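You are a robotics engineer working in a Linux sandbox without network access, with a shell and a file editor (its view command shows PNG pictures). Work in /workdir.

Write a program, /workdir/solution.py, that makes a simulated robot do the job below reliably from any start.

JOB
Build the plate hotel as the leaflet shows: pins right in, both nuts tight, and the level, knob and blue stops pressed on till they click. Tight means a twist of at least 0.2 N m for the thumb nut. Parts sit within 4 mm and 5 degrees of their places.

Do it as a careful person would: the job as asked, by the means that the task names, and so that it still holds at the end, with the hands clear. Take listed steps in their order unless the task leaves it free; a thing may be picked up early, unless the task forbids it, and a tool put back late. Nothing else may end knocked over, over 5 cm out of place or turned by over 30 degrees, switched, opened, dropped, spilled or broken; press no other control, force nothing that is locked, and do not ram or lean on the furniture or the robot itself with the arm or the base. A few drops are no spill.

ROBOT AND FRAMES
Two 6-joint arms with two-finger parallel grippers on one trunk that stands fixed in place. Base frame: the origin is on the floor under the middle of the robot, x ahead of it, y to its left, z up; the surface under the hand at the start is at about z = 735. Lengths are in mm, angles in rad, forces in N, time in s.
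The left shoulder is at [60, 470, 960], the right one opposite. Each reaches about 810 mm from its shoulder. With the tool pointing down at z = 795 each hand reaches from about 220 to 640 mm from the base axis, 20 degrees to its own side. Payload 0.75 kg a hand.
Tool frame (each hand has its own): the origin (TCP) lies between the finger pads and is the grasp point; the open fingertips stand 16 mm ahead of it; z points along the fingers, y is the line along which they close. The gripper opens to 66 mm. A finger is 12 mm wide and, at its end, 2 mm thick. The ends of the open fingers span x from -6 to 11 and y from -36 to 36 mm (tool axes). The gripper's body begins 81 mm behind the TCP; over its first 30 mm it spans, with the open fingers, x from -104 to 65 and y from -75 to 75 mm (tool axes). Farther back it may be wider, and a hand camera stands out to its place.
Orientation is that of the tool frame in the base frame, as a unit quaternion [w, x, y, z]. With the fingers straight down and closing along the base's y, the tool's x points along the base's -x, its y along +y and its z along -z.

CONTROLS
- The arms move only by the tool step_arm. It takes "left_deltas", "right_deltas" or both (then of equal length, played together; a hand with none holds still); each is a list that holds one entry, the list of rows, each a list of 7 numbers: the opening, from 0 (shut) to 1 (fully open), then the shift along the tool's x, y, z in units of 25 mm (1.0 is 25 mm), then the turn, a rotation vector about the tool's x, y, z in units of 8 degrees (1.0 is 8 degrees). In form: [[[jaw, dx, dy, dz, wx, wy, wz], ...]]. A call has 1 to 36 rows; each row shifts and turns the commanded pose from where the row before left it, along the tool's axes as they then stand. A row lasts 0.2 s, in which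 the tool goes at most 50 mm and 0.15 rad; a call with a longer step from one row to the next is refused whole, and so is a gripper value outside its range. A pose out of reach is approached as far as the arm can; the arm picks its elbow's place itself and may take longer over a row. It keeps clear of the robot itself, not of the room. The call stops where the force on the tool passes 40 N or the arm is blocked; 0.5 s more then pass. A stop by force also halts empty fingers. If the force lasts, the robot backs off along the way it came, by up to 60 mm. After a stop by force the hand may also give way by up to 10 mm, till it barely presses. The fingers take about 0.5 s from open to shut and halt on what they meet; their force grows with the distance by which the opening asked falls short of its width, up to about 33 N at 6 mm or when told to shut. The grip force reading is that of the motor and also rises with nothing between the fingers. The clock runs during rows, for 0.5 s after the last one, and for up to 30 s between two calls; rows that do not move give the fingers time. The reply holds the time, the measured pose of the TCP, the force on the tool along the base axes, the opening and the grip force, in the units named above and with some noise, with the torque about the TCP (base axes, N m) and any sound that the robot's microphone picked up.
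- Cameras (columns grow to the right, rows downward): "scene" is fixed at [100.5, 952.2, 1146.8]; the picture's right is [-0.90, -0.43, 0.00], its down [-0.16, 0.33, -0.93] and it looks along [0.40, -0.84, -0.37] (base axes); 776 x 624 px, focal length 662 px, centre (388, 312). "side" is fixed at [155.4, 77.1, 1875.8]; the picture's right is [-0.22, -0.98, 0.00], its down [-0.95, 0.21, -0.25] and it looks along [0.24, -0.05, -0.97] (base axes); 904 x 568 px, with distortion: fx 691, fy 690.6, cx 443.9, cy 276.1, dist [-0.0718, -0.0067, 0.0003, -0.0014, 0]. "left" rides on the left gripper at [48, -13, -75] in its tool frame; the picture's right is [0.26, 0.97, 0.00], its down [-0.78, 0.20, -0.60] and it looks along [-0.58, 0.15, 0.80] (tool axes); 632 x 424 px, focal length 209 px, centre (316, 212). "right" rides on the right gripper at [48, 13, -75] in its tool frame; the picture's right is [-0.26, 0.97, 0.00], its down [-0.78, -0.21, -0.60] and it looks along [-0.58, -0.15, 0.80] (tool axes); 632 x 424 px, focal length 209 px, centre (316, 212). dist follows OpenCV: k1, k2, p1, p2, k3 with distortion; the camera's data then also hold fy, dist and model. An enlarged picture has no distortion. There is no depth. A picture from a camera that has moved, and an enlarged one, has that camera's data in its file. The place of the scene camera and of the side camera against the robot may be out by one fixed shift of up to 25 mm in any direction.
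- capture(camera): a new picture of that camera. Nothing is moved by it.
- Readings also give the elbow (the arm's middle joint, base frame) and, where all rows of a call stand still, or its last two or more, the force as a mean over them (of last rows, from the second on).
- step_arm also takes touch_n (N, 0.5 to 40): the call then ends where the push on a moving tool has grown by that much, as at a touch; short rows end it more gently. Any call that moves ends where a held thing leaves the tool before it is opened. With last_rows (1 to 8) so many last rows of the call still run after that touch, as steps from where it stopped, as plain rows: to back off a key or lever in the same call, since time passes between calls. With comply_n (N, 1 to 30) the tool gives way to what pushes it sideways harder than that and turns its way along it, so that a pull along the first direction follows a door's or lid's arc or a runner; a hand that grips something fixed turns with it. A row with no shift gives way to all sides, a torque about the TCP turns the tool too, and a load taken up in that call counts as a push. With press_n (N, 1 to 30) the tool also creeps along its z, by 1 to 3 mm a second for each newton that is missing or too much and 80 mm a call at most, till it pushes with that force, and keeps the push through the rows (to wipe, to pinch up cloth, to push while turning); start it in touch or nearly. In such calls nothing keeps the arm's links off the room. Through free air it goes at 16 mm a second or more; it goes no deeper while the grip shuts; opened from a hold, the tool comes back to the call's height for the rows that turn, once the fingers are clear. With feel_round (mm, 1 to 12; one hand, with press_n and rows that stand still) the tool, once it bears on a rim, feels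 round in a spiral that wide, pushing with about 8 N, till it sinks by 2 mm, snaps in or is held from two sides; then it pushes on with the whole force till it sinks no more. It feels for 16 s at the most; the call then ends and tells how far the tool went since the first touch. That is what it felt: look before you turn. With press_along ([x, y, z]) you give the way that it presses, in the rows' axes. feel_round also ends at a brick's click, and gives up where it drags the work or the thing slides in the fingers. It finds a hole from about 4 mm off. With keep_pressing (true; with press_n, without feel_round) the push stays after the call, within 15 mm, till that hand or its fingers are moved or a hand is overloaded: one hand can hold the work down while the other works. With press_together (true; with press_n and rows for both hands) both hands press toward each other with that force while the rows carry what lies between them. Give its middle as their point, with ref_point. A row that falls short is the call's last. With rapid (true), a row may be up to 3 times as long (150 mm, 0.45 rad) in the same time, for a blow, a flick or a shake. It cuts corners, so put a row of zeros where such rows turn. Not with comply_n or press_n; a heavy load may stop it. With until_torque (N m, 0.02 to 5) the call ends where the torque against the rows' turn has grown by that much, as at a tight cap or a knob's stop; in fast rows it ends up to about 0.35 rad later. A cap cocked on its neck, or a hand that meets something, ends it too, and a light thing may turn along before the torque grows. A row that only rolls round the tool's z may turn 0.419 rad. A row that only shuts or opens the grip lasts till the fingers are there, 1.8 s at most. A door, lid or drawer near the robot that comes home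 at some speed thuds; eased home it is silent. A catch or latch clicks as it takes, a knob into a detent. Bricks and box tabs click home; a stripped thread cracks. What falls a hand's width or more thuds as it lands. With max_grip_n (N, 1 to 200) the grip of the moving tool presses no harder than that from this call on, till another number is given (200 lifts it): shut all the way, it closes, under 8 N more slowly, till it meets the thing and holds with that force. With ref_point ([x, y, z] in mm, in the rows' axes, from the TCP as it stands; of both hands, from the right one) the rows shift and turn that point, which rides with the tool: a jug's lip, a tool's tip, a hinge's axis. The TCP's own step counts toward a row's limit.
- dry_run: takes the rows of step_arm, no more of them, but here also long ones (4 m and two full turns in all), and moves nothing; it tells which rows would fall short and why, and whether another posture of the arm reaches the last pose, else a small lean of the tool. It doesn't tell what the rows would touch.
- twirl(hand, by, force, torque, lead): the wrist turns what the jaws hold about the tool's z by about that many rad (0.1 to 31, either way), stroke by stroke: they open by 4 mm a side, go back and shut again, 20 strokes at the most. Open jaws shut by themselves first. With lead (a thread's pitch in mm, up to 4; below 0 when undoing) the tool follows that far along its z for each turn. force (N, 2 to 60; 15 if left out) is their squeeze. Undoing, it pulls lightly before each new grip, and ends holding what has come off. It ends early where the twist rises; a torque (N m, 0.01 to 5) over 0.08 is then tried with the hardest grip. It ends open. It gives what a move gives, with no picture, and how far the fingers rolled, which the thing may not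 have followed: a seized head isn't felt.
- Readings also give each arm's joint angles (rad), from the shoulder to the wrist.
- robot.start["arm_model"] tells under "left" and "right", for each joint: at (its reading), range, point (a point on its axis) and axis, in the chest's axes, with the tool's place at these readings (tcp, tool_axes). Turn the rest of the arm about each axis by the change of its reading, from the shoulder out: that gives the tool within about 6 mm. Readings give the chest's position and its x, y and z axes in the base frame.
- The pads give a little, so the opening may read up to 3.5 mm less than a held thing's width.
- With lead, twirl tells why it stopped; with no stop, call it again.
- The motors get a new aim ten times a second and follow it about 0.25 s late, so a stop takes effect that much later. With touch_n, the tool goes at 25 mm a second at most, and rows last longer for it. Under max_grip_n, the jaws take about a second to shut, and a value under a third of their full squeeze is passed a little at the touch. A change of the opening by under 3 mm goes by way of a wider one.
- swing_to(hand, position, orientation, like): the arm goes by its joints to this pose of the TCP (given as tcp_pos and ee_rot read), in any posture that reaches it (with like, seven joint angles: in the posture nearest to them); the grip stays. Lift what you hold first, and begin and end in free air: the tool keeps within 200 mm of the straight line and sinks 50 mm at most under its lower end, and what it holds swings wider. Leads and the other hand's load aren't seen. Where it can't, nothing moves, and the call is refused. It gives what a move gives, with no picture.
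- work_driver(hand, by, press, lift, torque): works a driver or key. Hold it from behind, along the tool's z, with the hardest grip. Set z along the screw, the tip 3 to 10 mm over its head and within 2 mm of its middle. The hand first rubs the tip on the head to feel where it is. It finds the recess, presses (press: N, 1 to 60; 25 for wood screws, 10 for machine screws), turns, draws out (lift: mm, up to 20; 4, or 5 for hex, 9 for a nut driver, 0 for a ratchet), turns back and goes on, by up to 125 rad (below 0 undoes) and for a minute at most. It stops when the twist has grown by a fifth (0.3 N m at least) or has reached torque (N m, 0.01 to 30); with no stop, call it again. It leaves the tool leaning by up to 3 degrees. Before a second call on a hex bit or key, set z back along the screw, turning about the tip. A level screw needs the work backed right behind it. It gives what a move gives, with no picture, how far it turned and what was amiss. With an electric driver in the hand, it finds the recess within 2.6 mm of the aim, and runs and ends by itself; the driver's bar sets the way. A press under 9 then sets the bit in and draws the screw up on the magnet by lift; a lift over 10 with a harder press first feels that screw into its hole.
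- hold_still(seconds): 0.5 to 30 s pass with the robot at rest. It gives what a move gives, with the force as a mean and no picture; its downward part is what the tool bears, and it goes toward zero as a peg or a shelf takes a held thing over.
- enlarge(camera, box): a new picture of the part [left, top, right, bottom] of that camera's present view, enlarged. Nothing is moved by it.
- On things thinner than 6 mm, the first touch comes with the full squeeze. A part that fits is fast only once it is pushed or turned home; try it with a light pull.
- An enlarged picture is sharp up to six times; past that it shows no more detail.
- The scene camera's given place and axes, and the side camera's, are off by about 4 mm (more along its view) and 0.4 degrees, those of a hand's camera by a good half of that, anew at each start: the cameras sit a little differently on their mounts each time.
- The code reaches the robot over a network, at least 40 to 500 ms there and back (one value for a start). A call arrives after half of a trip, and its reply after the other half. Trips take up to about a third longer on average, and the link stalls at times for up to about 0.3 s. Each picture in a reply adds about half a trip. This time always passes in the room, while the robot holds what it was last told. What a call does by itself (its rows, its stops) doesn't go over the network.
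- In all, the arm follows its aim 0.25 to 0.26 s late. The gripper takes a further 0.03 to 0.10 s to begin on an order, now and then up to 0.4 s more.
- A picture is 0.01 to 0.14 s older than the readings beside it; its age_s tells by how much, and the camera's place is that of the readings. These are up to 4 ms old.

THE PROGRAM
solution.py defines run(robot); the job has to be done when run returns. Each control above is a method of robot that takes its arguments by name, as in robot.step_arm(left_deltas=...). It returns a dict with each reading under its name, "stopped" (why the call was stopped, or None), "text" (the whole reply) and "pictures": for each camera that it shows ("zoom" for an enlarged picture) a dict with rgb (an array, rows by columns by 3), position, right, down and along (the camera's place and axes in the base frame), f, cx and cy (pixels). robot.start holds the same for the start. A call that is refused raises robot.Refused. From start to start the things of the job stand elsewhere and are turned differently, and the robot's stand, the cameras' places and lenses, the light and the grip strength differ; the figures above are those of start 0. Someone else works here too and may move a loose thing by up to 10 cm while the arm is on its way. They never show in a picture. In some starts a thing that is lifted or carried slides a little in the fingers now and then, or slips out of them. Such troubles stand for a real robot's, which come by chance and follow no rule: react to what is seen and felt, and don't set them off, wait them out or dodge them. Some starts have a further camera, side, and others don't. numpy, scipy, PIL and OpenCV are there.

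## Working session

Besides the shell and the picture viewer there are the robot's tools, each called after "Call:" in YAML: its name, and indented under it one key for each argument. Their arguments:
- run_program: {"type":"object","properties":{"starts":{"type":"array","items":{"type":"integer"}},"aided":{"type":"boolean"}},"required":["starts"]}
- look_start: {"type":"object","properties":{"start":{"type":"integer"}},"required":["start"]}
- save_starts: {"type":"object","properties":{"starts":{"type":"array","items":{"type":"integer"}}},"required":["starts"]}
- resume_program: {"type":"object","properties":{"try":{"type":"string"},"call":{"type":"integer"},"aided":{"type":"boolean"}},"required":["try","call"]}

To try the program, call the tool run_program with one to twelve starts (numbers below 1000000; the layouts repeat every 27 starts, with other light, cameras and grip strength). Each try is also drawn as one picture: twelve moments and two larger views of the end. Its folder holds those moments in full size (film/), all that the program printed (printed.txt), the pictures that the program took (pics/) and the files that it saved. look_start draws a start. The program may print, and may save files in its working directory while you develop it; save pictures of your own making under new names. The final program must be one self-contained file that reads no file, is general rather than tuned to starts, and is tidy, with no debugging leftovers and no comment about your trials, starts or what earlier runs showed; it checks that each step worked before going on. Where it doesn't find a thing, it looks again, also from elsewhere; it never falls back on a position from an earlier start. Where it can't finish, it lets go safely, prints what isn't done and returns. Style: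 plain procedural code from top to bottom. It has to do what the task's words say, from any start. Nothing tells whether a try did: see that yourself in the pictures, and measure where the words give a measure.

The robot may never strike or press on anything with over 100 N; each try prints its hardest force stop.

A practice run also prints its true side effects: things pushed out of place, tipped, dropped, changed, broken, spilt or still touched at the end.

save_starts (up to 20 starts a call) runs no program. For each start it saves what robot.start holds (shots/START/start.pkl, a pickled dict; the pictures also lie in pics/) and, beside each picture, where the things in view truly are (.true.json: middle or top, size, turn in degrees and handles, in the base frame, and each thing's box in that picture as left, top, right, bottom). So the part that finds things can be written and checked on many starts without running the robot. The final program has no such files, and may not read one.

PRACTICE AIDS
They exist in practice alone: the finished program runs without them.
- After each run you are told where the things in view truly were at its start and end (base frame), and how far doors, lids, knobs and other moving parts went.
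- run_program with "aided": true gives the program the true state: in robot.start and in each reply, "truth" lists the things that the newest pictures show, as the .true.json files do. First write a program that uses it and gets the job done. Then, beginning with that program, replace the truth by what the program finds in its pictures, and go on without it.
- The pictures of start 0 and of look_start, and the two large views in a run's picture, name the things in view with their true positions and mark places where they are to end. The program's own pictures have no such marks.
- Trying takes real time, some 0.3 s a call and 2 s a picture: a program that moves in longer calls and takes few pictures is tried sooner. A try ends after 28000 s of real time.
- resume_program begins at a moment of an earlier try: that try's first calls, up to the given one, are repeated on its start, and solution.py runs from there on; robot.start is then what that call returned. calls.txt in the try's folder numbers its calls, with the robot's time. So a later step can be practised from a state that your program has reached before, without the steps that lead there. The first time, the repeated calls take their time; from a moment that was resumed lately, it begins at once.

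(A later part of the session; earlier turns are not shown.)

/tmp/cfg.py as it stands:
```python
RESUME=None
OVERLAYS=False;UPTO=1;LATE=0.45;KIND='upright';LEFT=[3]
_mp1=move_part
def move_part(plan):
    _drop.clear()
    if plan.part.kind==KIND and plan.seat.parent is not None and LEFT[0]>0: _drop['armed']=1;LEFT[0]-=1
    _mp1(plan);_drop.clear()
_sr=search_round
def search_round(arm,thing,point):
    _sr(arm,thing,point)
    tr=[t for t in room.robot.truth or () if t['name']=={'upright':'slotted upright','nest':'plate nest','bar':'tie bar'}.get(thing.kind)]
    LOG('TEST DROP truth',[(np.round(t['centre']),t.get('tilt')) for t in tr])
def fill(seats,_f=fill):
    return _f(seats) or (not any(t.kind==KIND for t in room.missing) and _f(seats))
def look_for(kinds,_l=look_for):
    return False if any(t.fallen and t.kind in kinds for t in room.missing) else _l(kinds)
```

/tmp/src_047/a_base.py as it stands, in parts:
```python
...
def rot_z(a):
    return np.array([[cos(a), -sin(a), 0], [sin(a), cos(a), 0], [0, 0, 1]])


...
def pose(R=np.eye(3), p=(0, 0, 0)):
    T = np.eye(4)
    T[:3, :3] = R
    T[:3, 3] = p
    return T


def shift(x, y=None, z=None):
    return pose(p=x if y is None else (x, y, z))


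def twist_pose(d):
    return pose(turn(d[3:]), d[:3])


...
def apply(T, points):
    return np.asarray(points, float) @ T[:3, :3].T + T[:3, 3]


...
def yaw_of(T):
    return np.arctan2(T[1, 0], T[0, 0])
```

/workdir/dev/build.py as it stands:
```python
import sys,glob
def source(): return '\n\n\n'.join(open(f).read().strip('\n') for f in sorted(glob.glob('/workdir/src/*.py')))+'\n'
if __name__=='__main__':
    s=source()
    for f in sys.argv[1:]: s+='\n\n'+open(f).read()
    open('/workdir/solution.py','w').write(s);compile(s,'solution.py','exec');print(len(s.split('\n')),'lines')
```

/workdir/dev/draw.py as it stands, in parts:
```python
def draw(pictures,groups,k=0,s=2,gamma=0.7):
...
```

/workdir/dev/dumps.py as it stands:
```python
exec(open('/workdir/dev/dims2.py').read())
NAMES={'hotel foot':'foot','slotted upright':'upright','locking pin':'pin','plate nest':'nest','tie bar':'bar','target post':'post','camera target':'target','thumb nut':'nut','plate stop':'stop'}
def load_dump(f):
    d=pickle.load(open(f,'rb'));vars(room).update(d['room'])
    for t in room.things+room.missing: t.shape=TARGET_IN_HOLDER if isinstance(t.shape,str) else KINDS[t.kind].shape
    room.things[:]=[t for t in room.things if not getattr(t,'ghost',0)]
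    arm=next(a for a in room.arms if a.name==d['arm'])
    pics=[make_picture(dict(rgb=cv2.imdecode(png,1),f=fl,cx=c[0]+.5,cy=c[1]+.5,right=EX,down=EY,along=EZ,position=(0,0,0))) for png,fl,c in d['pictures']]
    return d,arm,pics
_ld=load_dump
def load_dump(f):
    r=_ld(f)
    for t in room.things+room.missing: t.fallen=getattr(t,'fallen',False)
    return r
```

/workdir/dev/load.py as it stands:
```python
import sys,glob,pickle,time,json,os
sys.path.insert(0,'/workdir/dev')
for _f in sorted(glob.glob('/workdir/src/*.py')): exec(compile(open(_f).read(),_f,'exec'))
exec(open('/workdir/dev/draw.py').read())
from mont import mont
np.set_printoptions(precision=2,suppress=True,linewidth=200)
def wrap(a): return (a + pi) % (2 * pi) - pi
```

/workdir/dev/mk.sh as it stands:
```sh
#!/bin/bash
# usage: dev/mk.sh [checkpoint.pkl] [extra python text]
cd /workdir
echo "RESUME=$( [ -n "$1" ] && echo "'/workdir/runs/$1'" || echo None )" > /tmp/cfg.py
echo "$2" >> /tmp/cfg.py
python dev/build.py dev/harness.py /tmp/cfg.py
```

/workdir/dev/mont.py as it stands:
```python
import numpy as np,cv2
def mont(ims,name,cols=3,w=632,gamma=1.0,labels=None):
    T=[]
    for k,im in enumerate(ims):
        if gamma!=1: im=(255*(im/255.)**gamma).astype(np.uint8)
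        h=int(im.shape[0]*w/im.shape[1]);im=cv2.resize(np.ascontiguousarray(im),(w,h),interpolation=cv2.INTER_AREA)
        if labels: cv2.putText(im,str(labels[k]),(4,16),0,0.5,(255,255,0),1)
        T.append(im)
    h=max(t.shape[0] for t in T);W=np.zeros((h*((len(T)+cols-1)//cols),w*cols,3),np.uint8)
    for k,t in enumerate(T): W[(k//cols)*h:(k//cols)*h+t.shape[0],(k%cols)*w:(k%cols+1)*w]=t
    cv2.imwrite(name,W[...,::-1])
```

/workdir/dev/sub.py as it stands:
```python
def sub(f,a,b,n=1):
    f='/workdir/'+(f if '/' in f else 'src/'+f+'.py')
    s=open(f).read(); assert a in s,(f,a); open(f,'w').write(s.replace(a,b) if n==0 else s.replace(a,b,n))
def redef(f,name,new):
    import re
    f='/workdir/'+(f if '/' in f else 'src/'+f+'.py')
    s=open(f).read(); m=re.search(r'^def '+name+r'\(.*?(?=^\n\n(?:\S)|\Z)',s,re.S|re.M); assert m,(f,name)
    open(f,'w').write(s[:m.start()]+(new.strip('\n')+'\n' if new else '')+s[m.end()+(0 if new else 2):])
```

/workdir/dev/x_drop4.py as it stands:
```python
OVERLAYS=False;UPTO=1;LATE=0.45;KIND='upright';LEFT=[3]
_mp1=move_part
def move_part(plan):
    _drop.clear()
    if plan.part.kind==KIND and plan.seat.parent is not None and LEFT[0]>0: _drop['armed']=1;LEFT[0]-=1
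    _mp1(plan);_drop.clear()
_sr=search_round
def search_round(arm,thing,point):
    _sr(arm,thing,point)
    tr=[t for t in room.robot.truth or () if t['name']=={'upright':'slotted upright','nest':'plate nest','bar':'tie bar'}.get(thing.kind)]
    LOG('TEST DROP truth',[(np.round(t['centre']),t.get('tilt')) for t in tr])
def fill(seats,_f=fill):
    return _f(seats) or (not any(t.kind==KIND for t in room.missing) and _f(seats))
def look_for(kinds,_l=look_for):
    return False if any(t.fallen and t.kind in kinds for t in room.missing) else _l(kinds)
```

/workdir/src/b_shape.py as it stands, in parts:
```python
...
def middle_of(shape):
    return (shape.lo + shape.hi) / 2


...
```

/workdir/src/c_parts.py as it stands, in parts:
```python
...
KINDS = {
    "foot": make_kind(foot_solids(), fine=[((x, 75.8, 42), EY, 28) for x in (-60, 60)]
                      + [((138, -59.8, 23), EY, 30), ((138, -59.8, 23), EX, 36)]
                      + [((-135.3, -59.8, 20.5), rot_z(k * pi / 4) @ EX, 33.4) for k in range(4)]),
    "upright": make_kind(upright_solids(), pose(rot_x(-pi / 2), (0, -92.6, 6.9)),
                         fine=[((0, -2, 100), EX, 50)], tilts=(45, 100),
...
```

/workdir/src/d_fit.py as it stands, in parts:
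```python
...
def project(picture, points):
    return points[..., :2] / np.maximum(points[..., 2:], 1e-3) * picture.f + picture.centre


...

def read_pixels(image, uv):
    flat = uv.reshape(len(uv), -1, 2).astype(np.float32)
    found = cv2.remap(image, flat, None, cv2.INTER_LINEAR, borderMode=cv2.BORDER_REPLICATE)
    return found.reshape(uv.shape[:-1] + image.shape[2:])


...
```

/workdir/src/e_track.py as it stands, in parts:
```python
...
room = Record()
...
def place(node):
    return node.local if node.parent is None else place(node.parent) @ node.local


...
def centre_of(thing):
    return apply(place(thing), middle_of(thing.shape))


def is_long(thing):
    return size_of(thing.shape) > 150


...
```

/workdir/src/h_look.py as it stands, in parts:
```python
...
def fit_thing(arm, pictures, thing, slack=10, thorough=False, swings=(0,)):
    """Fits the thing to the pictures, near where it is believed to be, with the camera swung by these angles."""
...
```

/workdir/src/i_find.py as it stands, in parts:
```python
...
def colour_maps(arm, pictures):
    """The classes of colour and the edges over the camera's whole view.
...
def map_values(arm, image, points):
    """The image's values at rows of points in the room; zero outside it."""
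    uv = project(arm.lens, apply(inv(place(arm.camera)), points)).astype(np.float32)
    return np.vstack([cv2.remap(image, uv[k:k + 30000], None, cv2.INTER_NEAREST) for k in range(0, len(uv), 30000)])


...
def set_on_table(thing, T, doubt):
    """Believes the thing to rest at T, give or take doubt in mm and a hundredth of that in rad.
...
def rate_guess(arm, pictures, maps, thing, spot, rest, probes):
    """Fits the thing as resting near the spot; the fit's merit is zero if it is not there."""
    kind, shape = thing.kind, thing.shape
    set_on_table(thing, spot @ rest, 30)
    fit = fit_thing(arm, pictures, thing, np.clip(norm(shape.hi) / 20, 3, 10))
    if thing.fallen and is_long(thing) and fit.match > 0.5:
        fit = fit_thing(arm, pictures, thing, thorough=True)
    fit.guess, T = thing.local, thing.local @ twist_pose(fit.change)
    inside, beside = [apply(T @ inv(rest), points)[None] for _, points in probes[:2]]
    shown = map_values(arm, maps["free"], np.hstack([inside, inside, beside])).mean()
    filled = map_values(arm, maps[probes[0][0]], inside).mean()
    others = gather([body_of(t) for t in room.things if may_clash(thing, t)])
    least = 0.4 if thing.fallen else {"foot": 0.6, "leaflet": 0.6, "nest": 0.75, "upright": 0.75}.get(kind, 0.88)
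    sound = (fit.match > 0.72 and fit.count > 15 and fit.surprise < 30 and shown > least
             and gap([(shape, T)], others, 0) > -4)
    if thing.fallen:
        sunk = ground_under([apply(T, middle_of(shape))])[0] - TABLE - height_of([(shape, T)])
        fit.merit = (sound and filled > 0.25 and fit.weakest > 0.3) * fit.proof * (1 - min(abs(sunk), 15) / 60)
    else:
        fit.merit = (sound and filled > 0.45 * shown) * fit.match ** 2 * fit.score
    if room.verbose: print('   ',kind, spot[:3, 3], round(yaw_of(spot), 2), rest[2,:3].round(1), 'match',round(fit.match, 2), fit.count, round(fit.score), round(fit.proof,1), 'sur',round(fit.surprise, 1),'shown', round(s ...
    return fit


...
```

```bash
cd /workdir; cat > /tmp/e.py <<'EOF'
exec(open('/workdir/dev/sub.py').read())
redef('d_fit','read_pixels','''
def read_pixels(image, uv, blending=cv2.INTER_LINEAR, border=cv2.BORDER_REPLICATE):
    rows = uv.reshape(len(uv), -1, 2).astype(np.float32)
    found = [cv2.remap(image, rows[k:k + 30000], None, blending, borderMode=border) for k in range(0, len(rows), 30000)]
    return np.vstack(found).reshape(uv.shape[:-1] + image.shape[2:])
''')
sub('i_find','''    uv = project(arm.lens, apply(inv(place(arm.camera)), points)).astype(np.float32)
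    return np.vstack([cv2.remap(image, uv[k:k + 30000], None, cv2.INTER_NEAREST) for k in range(0, len(uv), 30000)])
''','''    uv = project(arm.lens, apply(inv(place(arm.camera)), points))
    return read_pixels(image, uv, cv2.INTER_NEAREST, cv2.BORDER_CONSTANT)
''')
EOF
python /tmp/e.py; (python dev/t_fall2.py upright '048_start[57]' 2>&1 | cut -c1-150 > /tmp/o1) & python dev/t_fall2.py upright '048_start1[23]' 2>&1 | cut -c1-150; wait; cat /tmp/o1
```

```text
12:50   r320    7s FOUND [482 315 745.] up [-0  0  1.] h -2 err [ 5  1 -2.] tilt 90
12:53   r128    5s FOUND [482 315 746.] up [-0 -0  1.] h -1 err [ 5  1 -1.] tilt 90
12:68   r320    9s FOUND [637 158 747.] up [-0  0  1.] h -0 err [5 0 0.] tilt 90
12:71   r128    6s FOUND [637 159 748.] up [-0 -0  1.] h 0 err [5 1 1.] tilt 90
12:108  r320   17s -- [([704.0, 401.0, 747.0], 90, np.float64(1.0))]
12:111  r320    7s -- [([704.0, 401.0, 747.0], 90, np.float64(0.5))]
12:114  r320   27s -- [([704.0, 401.0, 747.0], 90, np.float64(1.0))]
13:112  r320   38s FOUND [529  93 803.] up [-0.9  0.5 -0 ] h -2 err [-2  5 -0.] tilt 63
13:115  r320   31s FOUND [539 118 817.] up [-0.8 -0.6 -0 ] h 15 err [ 8 30 14.] tilt 63
13:118  r320   37s FOUND [529  96 806.] up [-0.9  0.4 -0 ] h 3 err [-2  8  3.] tilt 63
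13:136  r320   17s -- [([531.0, 88.0, 803.0], 63, np.float64(1.0))]
13:139  r128    4s FOUND [ 575 -331  746.] up [0 0 1.] h -1 err [ 3  5 -1.] tilt 90
5:111   r320    7s FOUND [579 280 748.] up [0 0 1.] h 1 err [-3 -2  1.] tilt 90
5:114   r128    7s FOUND [579 281 738.] up [-0 -0 -1.] h -8 err [-3 -1 -9.] tilt 90
5:135   r320    8s FOUND [547 264 748.] up [ 0.1 -0   1 ] h -1 err [-4 -1  1.] tilt 90
5:138   r320    7s FOUND [548 264 746.] up [-0  0  1.] h -2 err [-3 -1 -1.] tilt 90
5:141   r320    7s FOUND [547 263 746.] up [0 0 1.] h -1 err [-4 -2 -1.] tilt 90
5:144   r128    5s FOUND [548 264 746.] up [0 0 1.] h -1 err [-3 -1 -1.] tilt 90
7:47    r320    9s FOUND [ 556 -289  742.] up [ 0.2  0  -1 ] h -11 err [ 7  3 -5.] tilt 90
7:50    r320   11s FOUND [ 553 -291  746.] up [ 0.1 -0  -1 ] h -2 err [ 4  1 -1.] tilt 90
7:53    r320    9s FOUND [ 554 -294  744.] up [-0  0 -1.] h -4 err [ 5 -2 -3.] tilt 90
7:56    r128    3s FOUND [ 552 -292  746.] up [ 0  0 -1.] h -1 err [ 3  0 -1.] tilt 90
7:74    r320   15s -- [([549.0, -292.0, 747.0], 90, np.float64(0.75))]
7:77    r128    6s FOUND [621 285 747.] up [-0 -0  1.] h -1 err [ 3  3 -0.] tilt 90
7:83    r320   36s -- [([549.0, -292.0, 747.0], 90, np.float64(1.0))]
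7:119   r320   24s -- [([549.0, -292.0, 747.0], 90, np.float64(1.0))]
7:122   r128    7s FOUND [601 283 747.] up [ 0 -0  1.] h 0 err [3 3 0.] tilt 90
7:128   r320   41s -- [([549.0, -292.0, 747.0], 90, np.float64(1.0))]
```

```bash
cd /workdir; cat > /tmp/t.py <<'EOF'
exec(open('/workdir/dev/dumps.py').read())
d,arm,pics=load_dump('/workdir/runs/048_start5/dumps/0114_find_upright.pkl')
thing=next(t for t in room.missing if t.kind=='upright' and t.fallen)
rest=KINDS['upright'].rest
for s in (0,10,18,25):
  spot=pose(rot_z(2.09),(583.57,284.84,735))@shift(0,-s,0)
  for th in (False,True):
    set_on_table(thing,spot@rest,30)
    fit=fit_thing(arm,pics,thing,10,thorough=th)
    T=thing.local@twist_pose(fit.change)
    print(s,th,centre_of(thing),round(fit.match,2),fit.count,round(fit.score),round(fit.proof),apply(T,middle_of(thing.shape)),(T@inv(rest))[2,:3],yaw_of(T@inv(rest)))
print([(p.f,p.size) for p in pics])
EOF
python /tmp/t.py
```

```text
0 False [573.67 279.18 746.65] 0.72 355 233 141 [566.24 273.83 746.61] [-0.01  0.04  1.  ] 2.0966444465751506
0 True [573.67 279.18 746.65] 0.72 355 233 141 [566.24 273.83 746.61] [-0.01  0.04  1.  ] 2.0966444465751506
10 False [582.35 284.15 746.65] 0.27 393 107 5 [575.42 278.26 764.35] [0.07 0.12 0.99] 2.073813610349248
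10 True [582.35 284.15 746.65] 0.64 360 202 109 [562.11 270.6  755.72] [0.03 0.1  0.99] 2.1067151123341628
18 False [589.3  288.11 746.65] 0.43 399 160 57 [584.12 284.2  747.83] [-0.03  0.01  1.  ] 2.0975745497397016
18 True [589.3  288.11 746.65] 0.72 359 241 148 [566.4  273.92 747.6 ] [-0.    0.01  1.  ] 2.0963720180647494
25 False [595.38 291.59 746.65] 0.44 368 153 60 [605.73 296.77 745.92] [-0.03  0.05  1.  ] 2.098407641144214
25 True [595.38 291.59 746.65] 0.5 339 186 101 [624.73 307.81 748.36] [0.   0.01 1.  ] 2.097455469279746
[(209.3, array([632, 424])), (440.8, array([632, 424]))]
```

```bash
cd /workdir; cat dev/dumps.py; cat >> /tmp/t.py <<'EOF'
ims=[]
for s in (0,):
    spot=pose(rot_z(2.09),(583.57,284.84,735))@shift(0,-s,0)
    set_on_table(thing,spot@rest,30)
    fit=fit_thing(arm,pics,thing,10,thorough=th)
    thing.local=thing.local@twist_pose(fit.change)
    ims+=[draw(arm,p,[thing]) for p in pics]
cv2.imwrite('/workdir/v/a.png',np.hstack(ims)[...,::-1])
EOF
python /tmp/t.py >/dev/null
```

```text
exec(open('/workdir/dev/dims2.py').read())
NAMES={'hotel foot':'foot','slotted upright':'upright','locking pin':'pin','plate nest':'nest','tie bar':'bar','target post':'post','camera target':'target','thumb nut':'nut','plate stop':'stop'}
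def load_dump(f):
    d=pickle.load(open(f,'rb'));vars(room).update(d['room'])
    for t in room.things+room.missing: t.shape=TARGET_IN_HOLDER if isinstance(t.shape,str) else KINDS[t.kind].shape
    room.things[:]=[t for t in room.things if not getattr(t,'ghost',0)]
    arm=next(a for a in room.arms if a.name==d['arm'])
    pics=[make_picture(dict(rgb=cv2.imdecode(png,1),f=fl,cx=c[0]+.5,cy=c[1]+.5,right=EX,down=EY,along=EZ,position=(0,0,0))) for png,fl,c in d['pictures']]
    return d,arm,pics
_ld=load_dump
def load_dump(f):
    r=_ld(f)
    for t in room.things+room.missing: t.fallen=getattr(t,'fallen',False)
    return rTraceback (most recent call last):
  File "/tmp/t.py", line 19, in <module>
    ims+=[draw(arm,p,[thing]) for p in pics]
          ~~~~^^^^^^^^^^^^^^^
  File "<string>", line 2, in draw
TypeError: 'types.SimpleNamespace' object is not subscriptable
```

View /workdir/v/a.png

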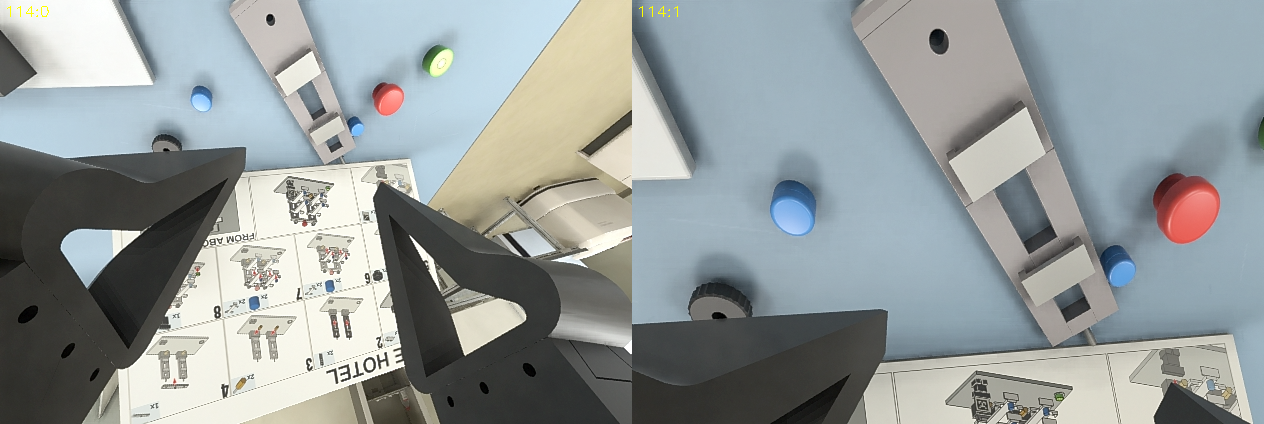

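```bash
cd /workdir; cat dev/dims2.py | head -20; cat dev/dm.py; cat dev/draw.py
```

```text
exec(open('dev/load.py').read())
def rawpic(f):
    d=json.load(open(f+'.json'));d['rgb']=cv2.imread(f+'.png')[...,::-1].copy();return d
def loadck(f):
    vars(room).update(pickle.load(open('runs/'+f,'rb')))
def vis(shape,p,T,bl):
    eye=inv(T)[:3,3];S=facing_edges(shape,eye);X=apply(T,S[:,:3])
    own=sight_blocked(shape,eye,S[:,:3])
    keep=in_picture(p,X)&~(own&(S[:,12:13]!=np.arange(own.shape[1]))).any(1)&unhidden(X,bl)
    return S,keep
def refine(m,D,obs,fixed=(),iters=(4,3,2,2,1.5,1.5,1,1,1),sd=1.5,ps=(3,3,3,.02,.02,.02)):
    D=dict(D);D0=dict(D);keys=[k for k in D if k not in fixed]
    O=[[o[0],o[1],o[1],o[2] if len(o)>2 else ()] for o in obs]
    for w0 in iters:
        s0=make_shape(m(Record(**D)));sk=[]
        for k in keys:
            s=make_shape(m(Record(**{**D,k:D[k]+1e-4})))
            if len(s.all_samples)!=len(s0.all_samples): s=make_shape(m(Record(**{**D,k:D[k]-1e-4})));s.sg=-1
            else: s.sg=1
            s.samples=s.all_samples[s0.kept];sk.append(s)
import sys,glob,cv2,pickle
sys.path.insert(0,'/workdir/dev')
from mont import mont
ims=[];lab=[]
for n in sys.argv[2:]:
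    n,_,k=n.partition(':')
    d=pickle.load(open(glob.glob(f'/workdir/runs/{sys.argv[1]}/dumps/{int(n):04d}_*.pkl')[0],'rb'))
    for i,p in enumerate(d['pictures']):
        if k=='' or int(k)==i: ims.append(cv2.imdecode(p[0],1));lab.append(f'{n}:{i}')
mont(ims,'/workdir/v/a.png',cols=3 if len(ims)>4 else 2,w=500 if len(ims)>4 else 632,gamma=0.8,labels=lab)
def draw(pictures,groups,k=0,s=2,gamma=0.7):
    p=pictures[k]
    im=cv2.resize((255*(p.rgb/255.)**gamma).astype(np.uint8),None,fx=s,fy=s,interpolation=cv2.INTER_CUBIC)
    for g in groups:
        bodies,T=g[:2];bl=g[2] if len(g)>2 else ()
        S=edges_in_view([p],bodies,T,bl)
        if not len(S): continue
        J,miss,w,us=edge_equations([p],S,T,1)
        uv=(project(p,apply(T,S[:,:3]))+0.5)*s-0.5
        for u,ww in zip(uv,w): cv2.circle(im,(int(u[0]*8),int(u[1]*8)),8,(0,255,0) if ww>0.4 else (255,0,0),-1,cv2.LINE_AA,3)
    return im
```

```bash
cd /workdir; sed -i 's/ims+=\[draw(arm,p,\[thing\]) for p in pics\]/ims+=[draw(pics,[([(thing.shape,np.eye(4))],fit.pose)],1)]/' /tmp/t.py; python /tmp/t.py >/dev/null
```

```text
(no output)
```

View /workdir/v/a.png

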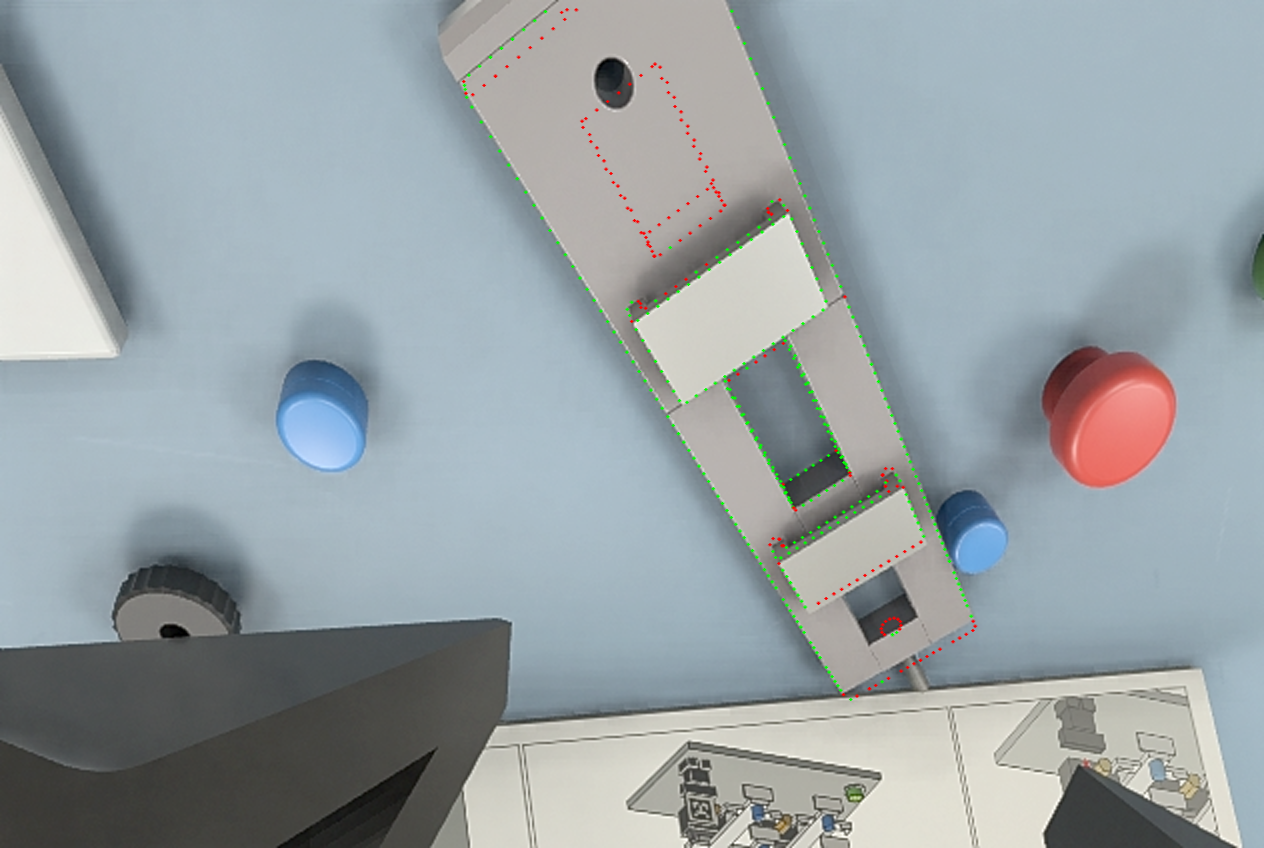

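```bash
cd /workdir; cat > /tmp/e.py <<'EOF'
exec(open('/workdir/dev/sub.py').read())
sub('i_find','is_long(thing) and fit.match > 0.5','is_long(thing) and fit.match > 0.38')
EOF
python /tmp/e.py; (python dev/t_fall2.py upright '048_start[57]' 5:111 5:114 5:135 7:47 7:50 7:53 7:56 7:77 2>&1 | cut -c1-150 > /tmp/o1) & python dev/t_fall2.py upright '048_start1[23]' 12:108 12:114 13:112 13:115 13:136 2>&1 | cut -c1-150; wait; cat /tmp/o1; python dev/dm.py 048_start12 108 114
```

```text
12:108  r320   21s -- [([704.0, 401.0, 747.0], 90, np.float64(1.0))]
12:114  r320   36s -- [([704.0, 401.0, 747.0], 90, np.float64(1.0))]
13:112  r320   41s FOUND [529  93 803.] up [-0.9  0.5 -0 ] h -2 err [-2  5 -0.] tilt 63
13:115  r320   36s FOUND [539 118 817.] up [-0.8 -0.6 -0 ] h 15 err [ 8 30 14.] tilt 63
13:136  r320   17s -- [([531.0, 88.0, 803.0], 63, np.float64(1.0))]
5:111   r320   12s FOUND [579 280 748.] up [0 0 1.] h 1 err [-3 -2  1.] tilt 90
5:114   r128    8s FOUND [579 281 747.] up [-0 -0  1.] h 0 err [-3 -1  0.] tilt 90
5:135   r320   13s FOUND [547 264 748.] up [ 0.1 -0   1 ] h -1 err [-4 -1  1.] tilt 90
7:47    r320   12s FOUND [ 553 -291  745.] up [ 0  0 -1.] h -2 err [ 4  1 -2.] tilt 90
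7:50    r320   17s FOUND [ 553 -291  746.] up [ 0.1 -0  -1 ] h -2 err [ 4  1 -1.] tilt 90
7:53    r320   14s FOUND [ 554 -294  744.] up [-0  0 -1.] h -4 err [ 5 -2 -3.] tilt 90
7:56    r128    4s FOUND [ 553 -294  743.] up [-0.1  0  -1 ] h -6 err [ 4 -2 -4.] tilt 90
7:77    r128    9s FOUND [621 285 747.] up [-0 -0  1.] h -1 err [ 3  3 -0.] tilt 90
```

View /workdir/v/a.png

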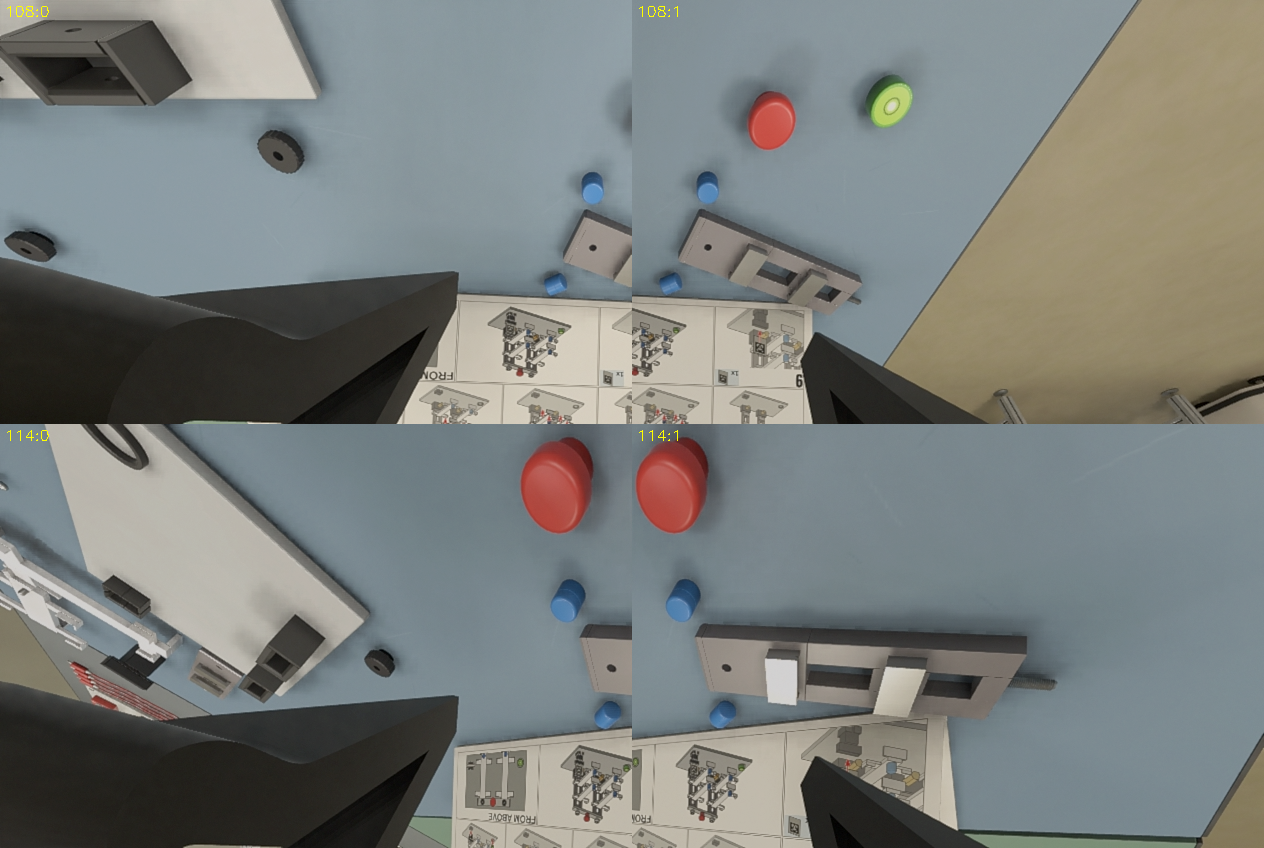

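```bash
cd /workdir; python dev/t_fall2.py upright '048_start12' 12:108 V 2>&1 | cut -c1-170 | sort -k1,1 | awk '{for(i=1;i<=NF;i++) if($i=="match" && $(i+1)>0.6) print}' | head; python - <<'EOF'
import pickle
d=pickle.load(open('/workdir/runs/048_start12/dumps/0108_find_upright.pkl','rb'));print(d['near'])
EOF
```

```text
    upright [518.29  -1.28 749.  ] 1.65 [1. 0. 0.] match 0.78 41 23 13.2 sur 1.2 shown 0.11 filled 0.18 weakest 0.36 False
    upright [521.92  77.04 749.  ] 0.11 [ 0.   1.  -0.2] match 0.72 106 69 38.7 sur 1.9 shown 0.36 filled 0.75 weakest 0.5 False
    upright [681.11 384.05 735.  ] -0.56 [ 0.  -1.  -0.2] match 0.93 126 153 119.3 sur 12.8 shown 0.31 filled 0.99 weakest 0.85 False
    upright [681.11 384.05 735.  ] 2.69 [0.  1.  0.2] match 0.93 84 102 78.8 sur 15.5 shown 0.35 filled 1.0 weakest 0.86 False
    upright [683.   381.79 735.  ] -0.61 [ 0.  -1.   0.2] match 0.88 104 125 97.2 sur 15.8 shown 0.29 filled 0.99 weakest 0.81 False
(np.float64(641.6497571325087), np.float64(305.6109645199435), 320)
```

```bash
cd /workdir; cat > /tmp/t.py <<'EOF'
exec(open('/workdir/dev/dumps.py').read())
d,arm,pics=load_dump('/workdir/runs/048_start12/dumps/0108_find_upright.pkl')
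maps=colour_maps(arm,pics)
im=np.hstack([np.dstack([maps['free'],maps['bare'],maps['edge']]),np.dstack([maps['solid']]*3)])
cv2.imwrite('/workdir/v/a.png',(im*255).astype(np.uint8)[...,::-1])
for t in room.things: print(t.kind,centre_of(t).round(),end='; ')
EOF
python /tmp/t.py
```

```text
stand [-65.   1. 837.]; foot [459. -30. 762.]; leaflet [754. 228. 872.]; upright [ 485. -324.  746.]; knob [570. 364. 750.]; level [562. 445. 744.]; stop [622. 323. 744.]; stop [571. 212. 744.]; post [ 405. -423.  764.]; nut [619. 110. 744.]; nest [342. 231. 756.]; nest [330. 395. 755.]; bar [266. -19. 746.]; pin [308.  98. 743.]; pin [ 278. -134.  743.]; stop [ 720. -220.  744.]; nut [ 674. -189.  744.]; stop [ 609. -244.  744.]; target [ 652. -469.  768.]; nest [ 295. -432.  755.]; nest [ 354. -271.  755.]; 
```

View /workdir/v/a.png

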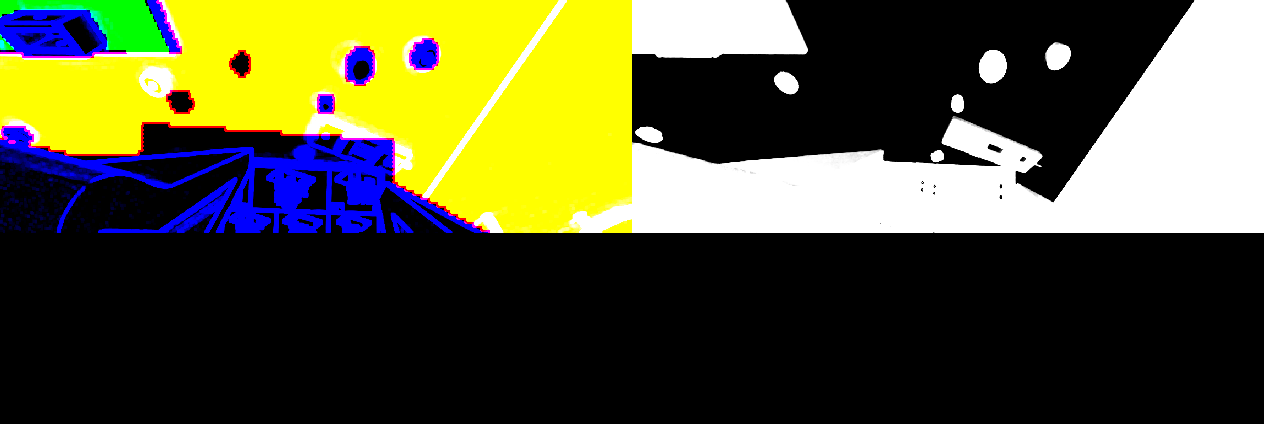

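```bash
cd /workdir; bash dev/mk.sh "" "$(cat dev/x_drop4.py)"
```

```text
2737 lines
```

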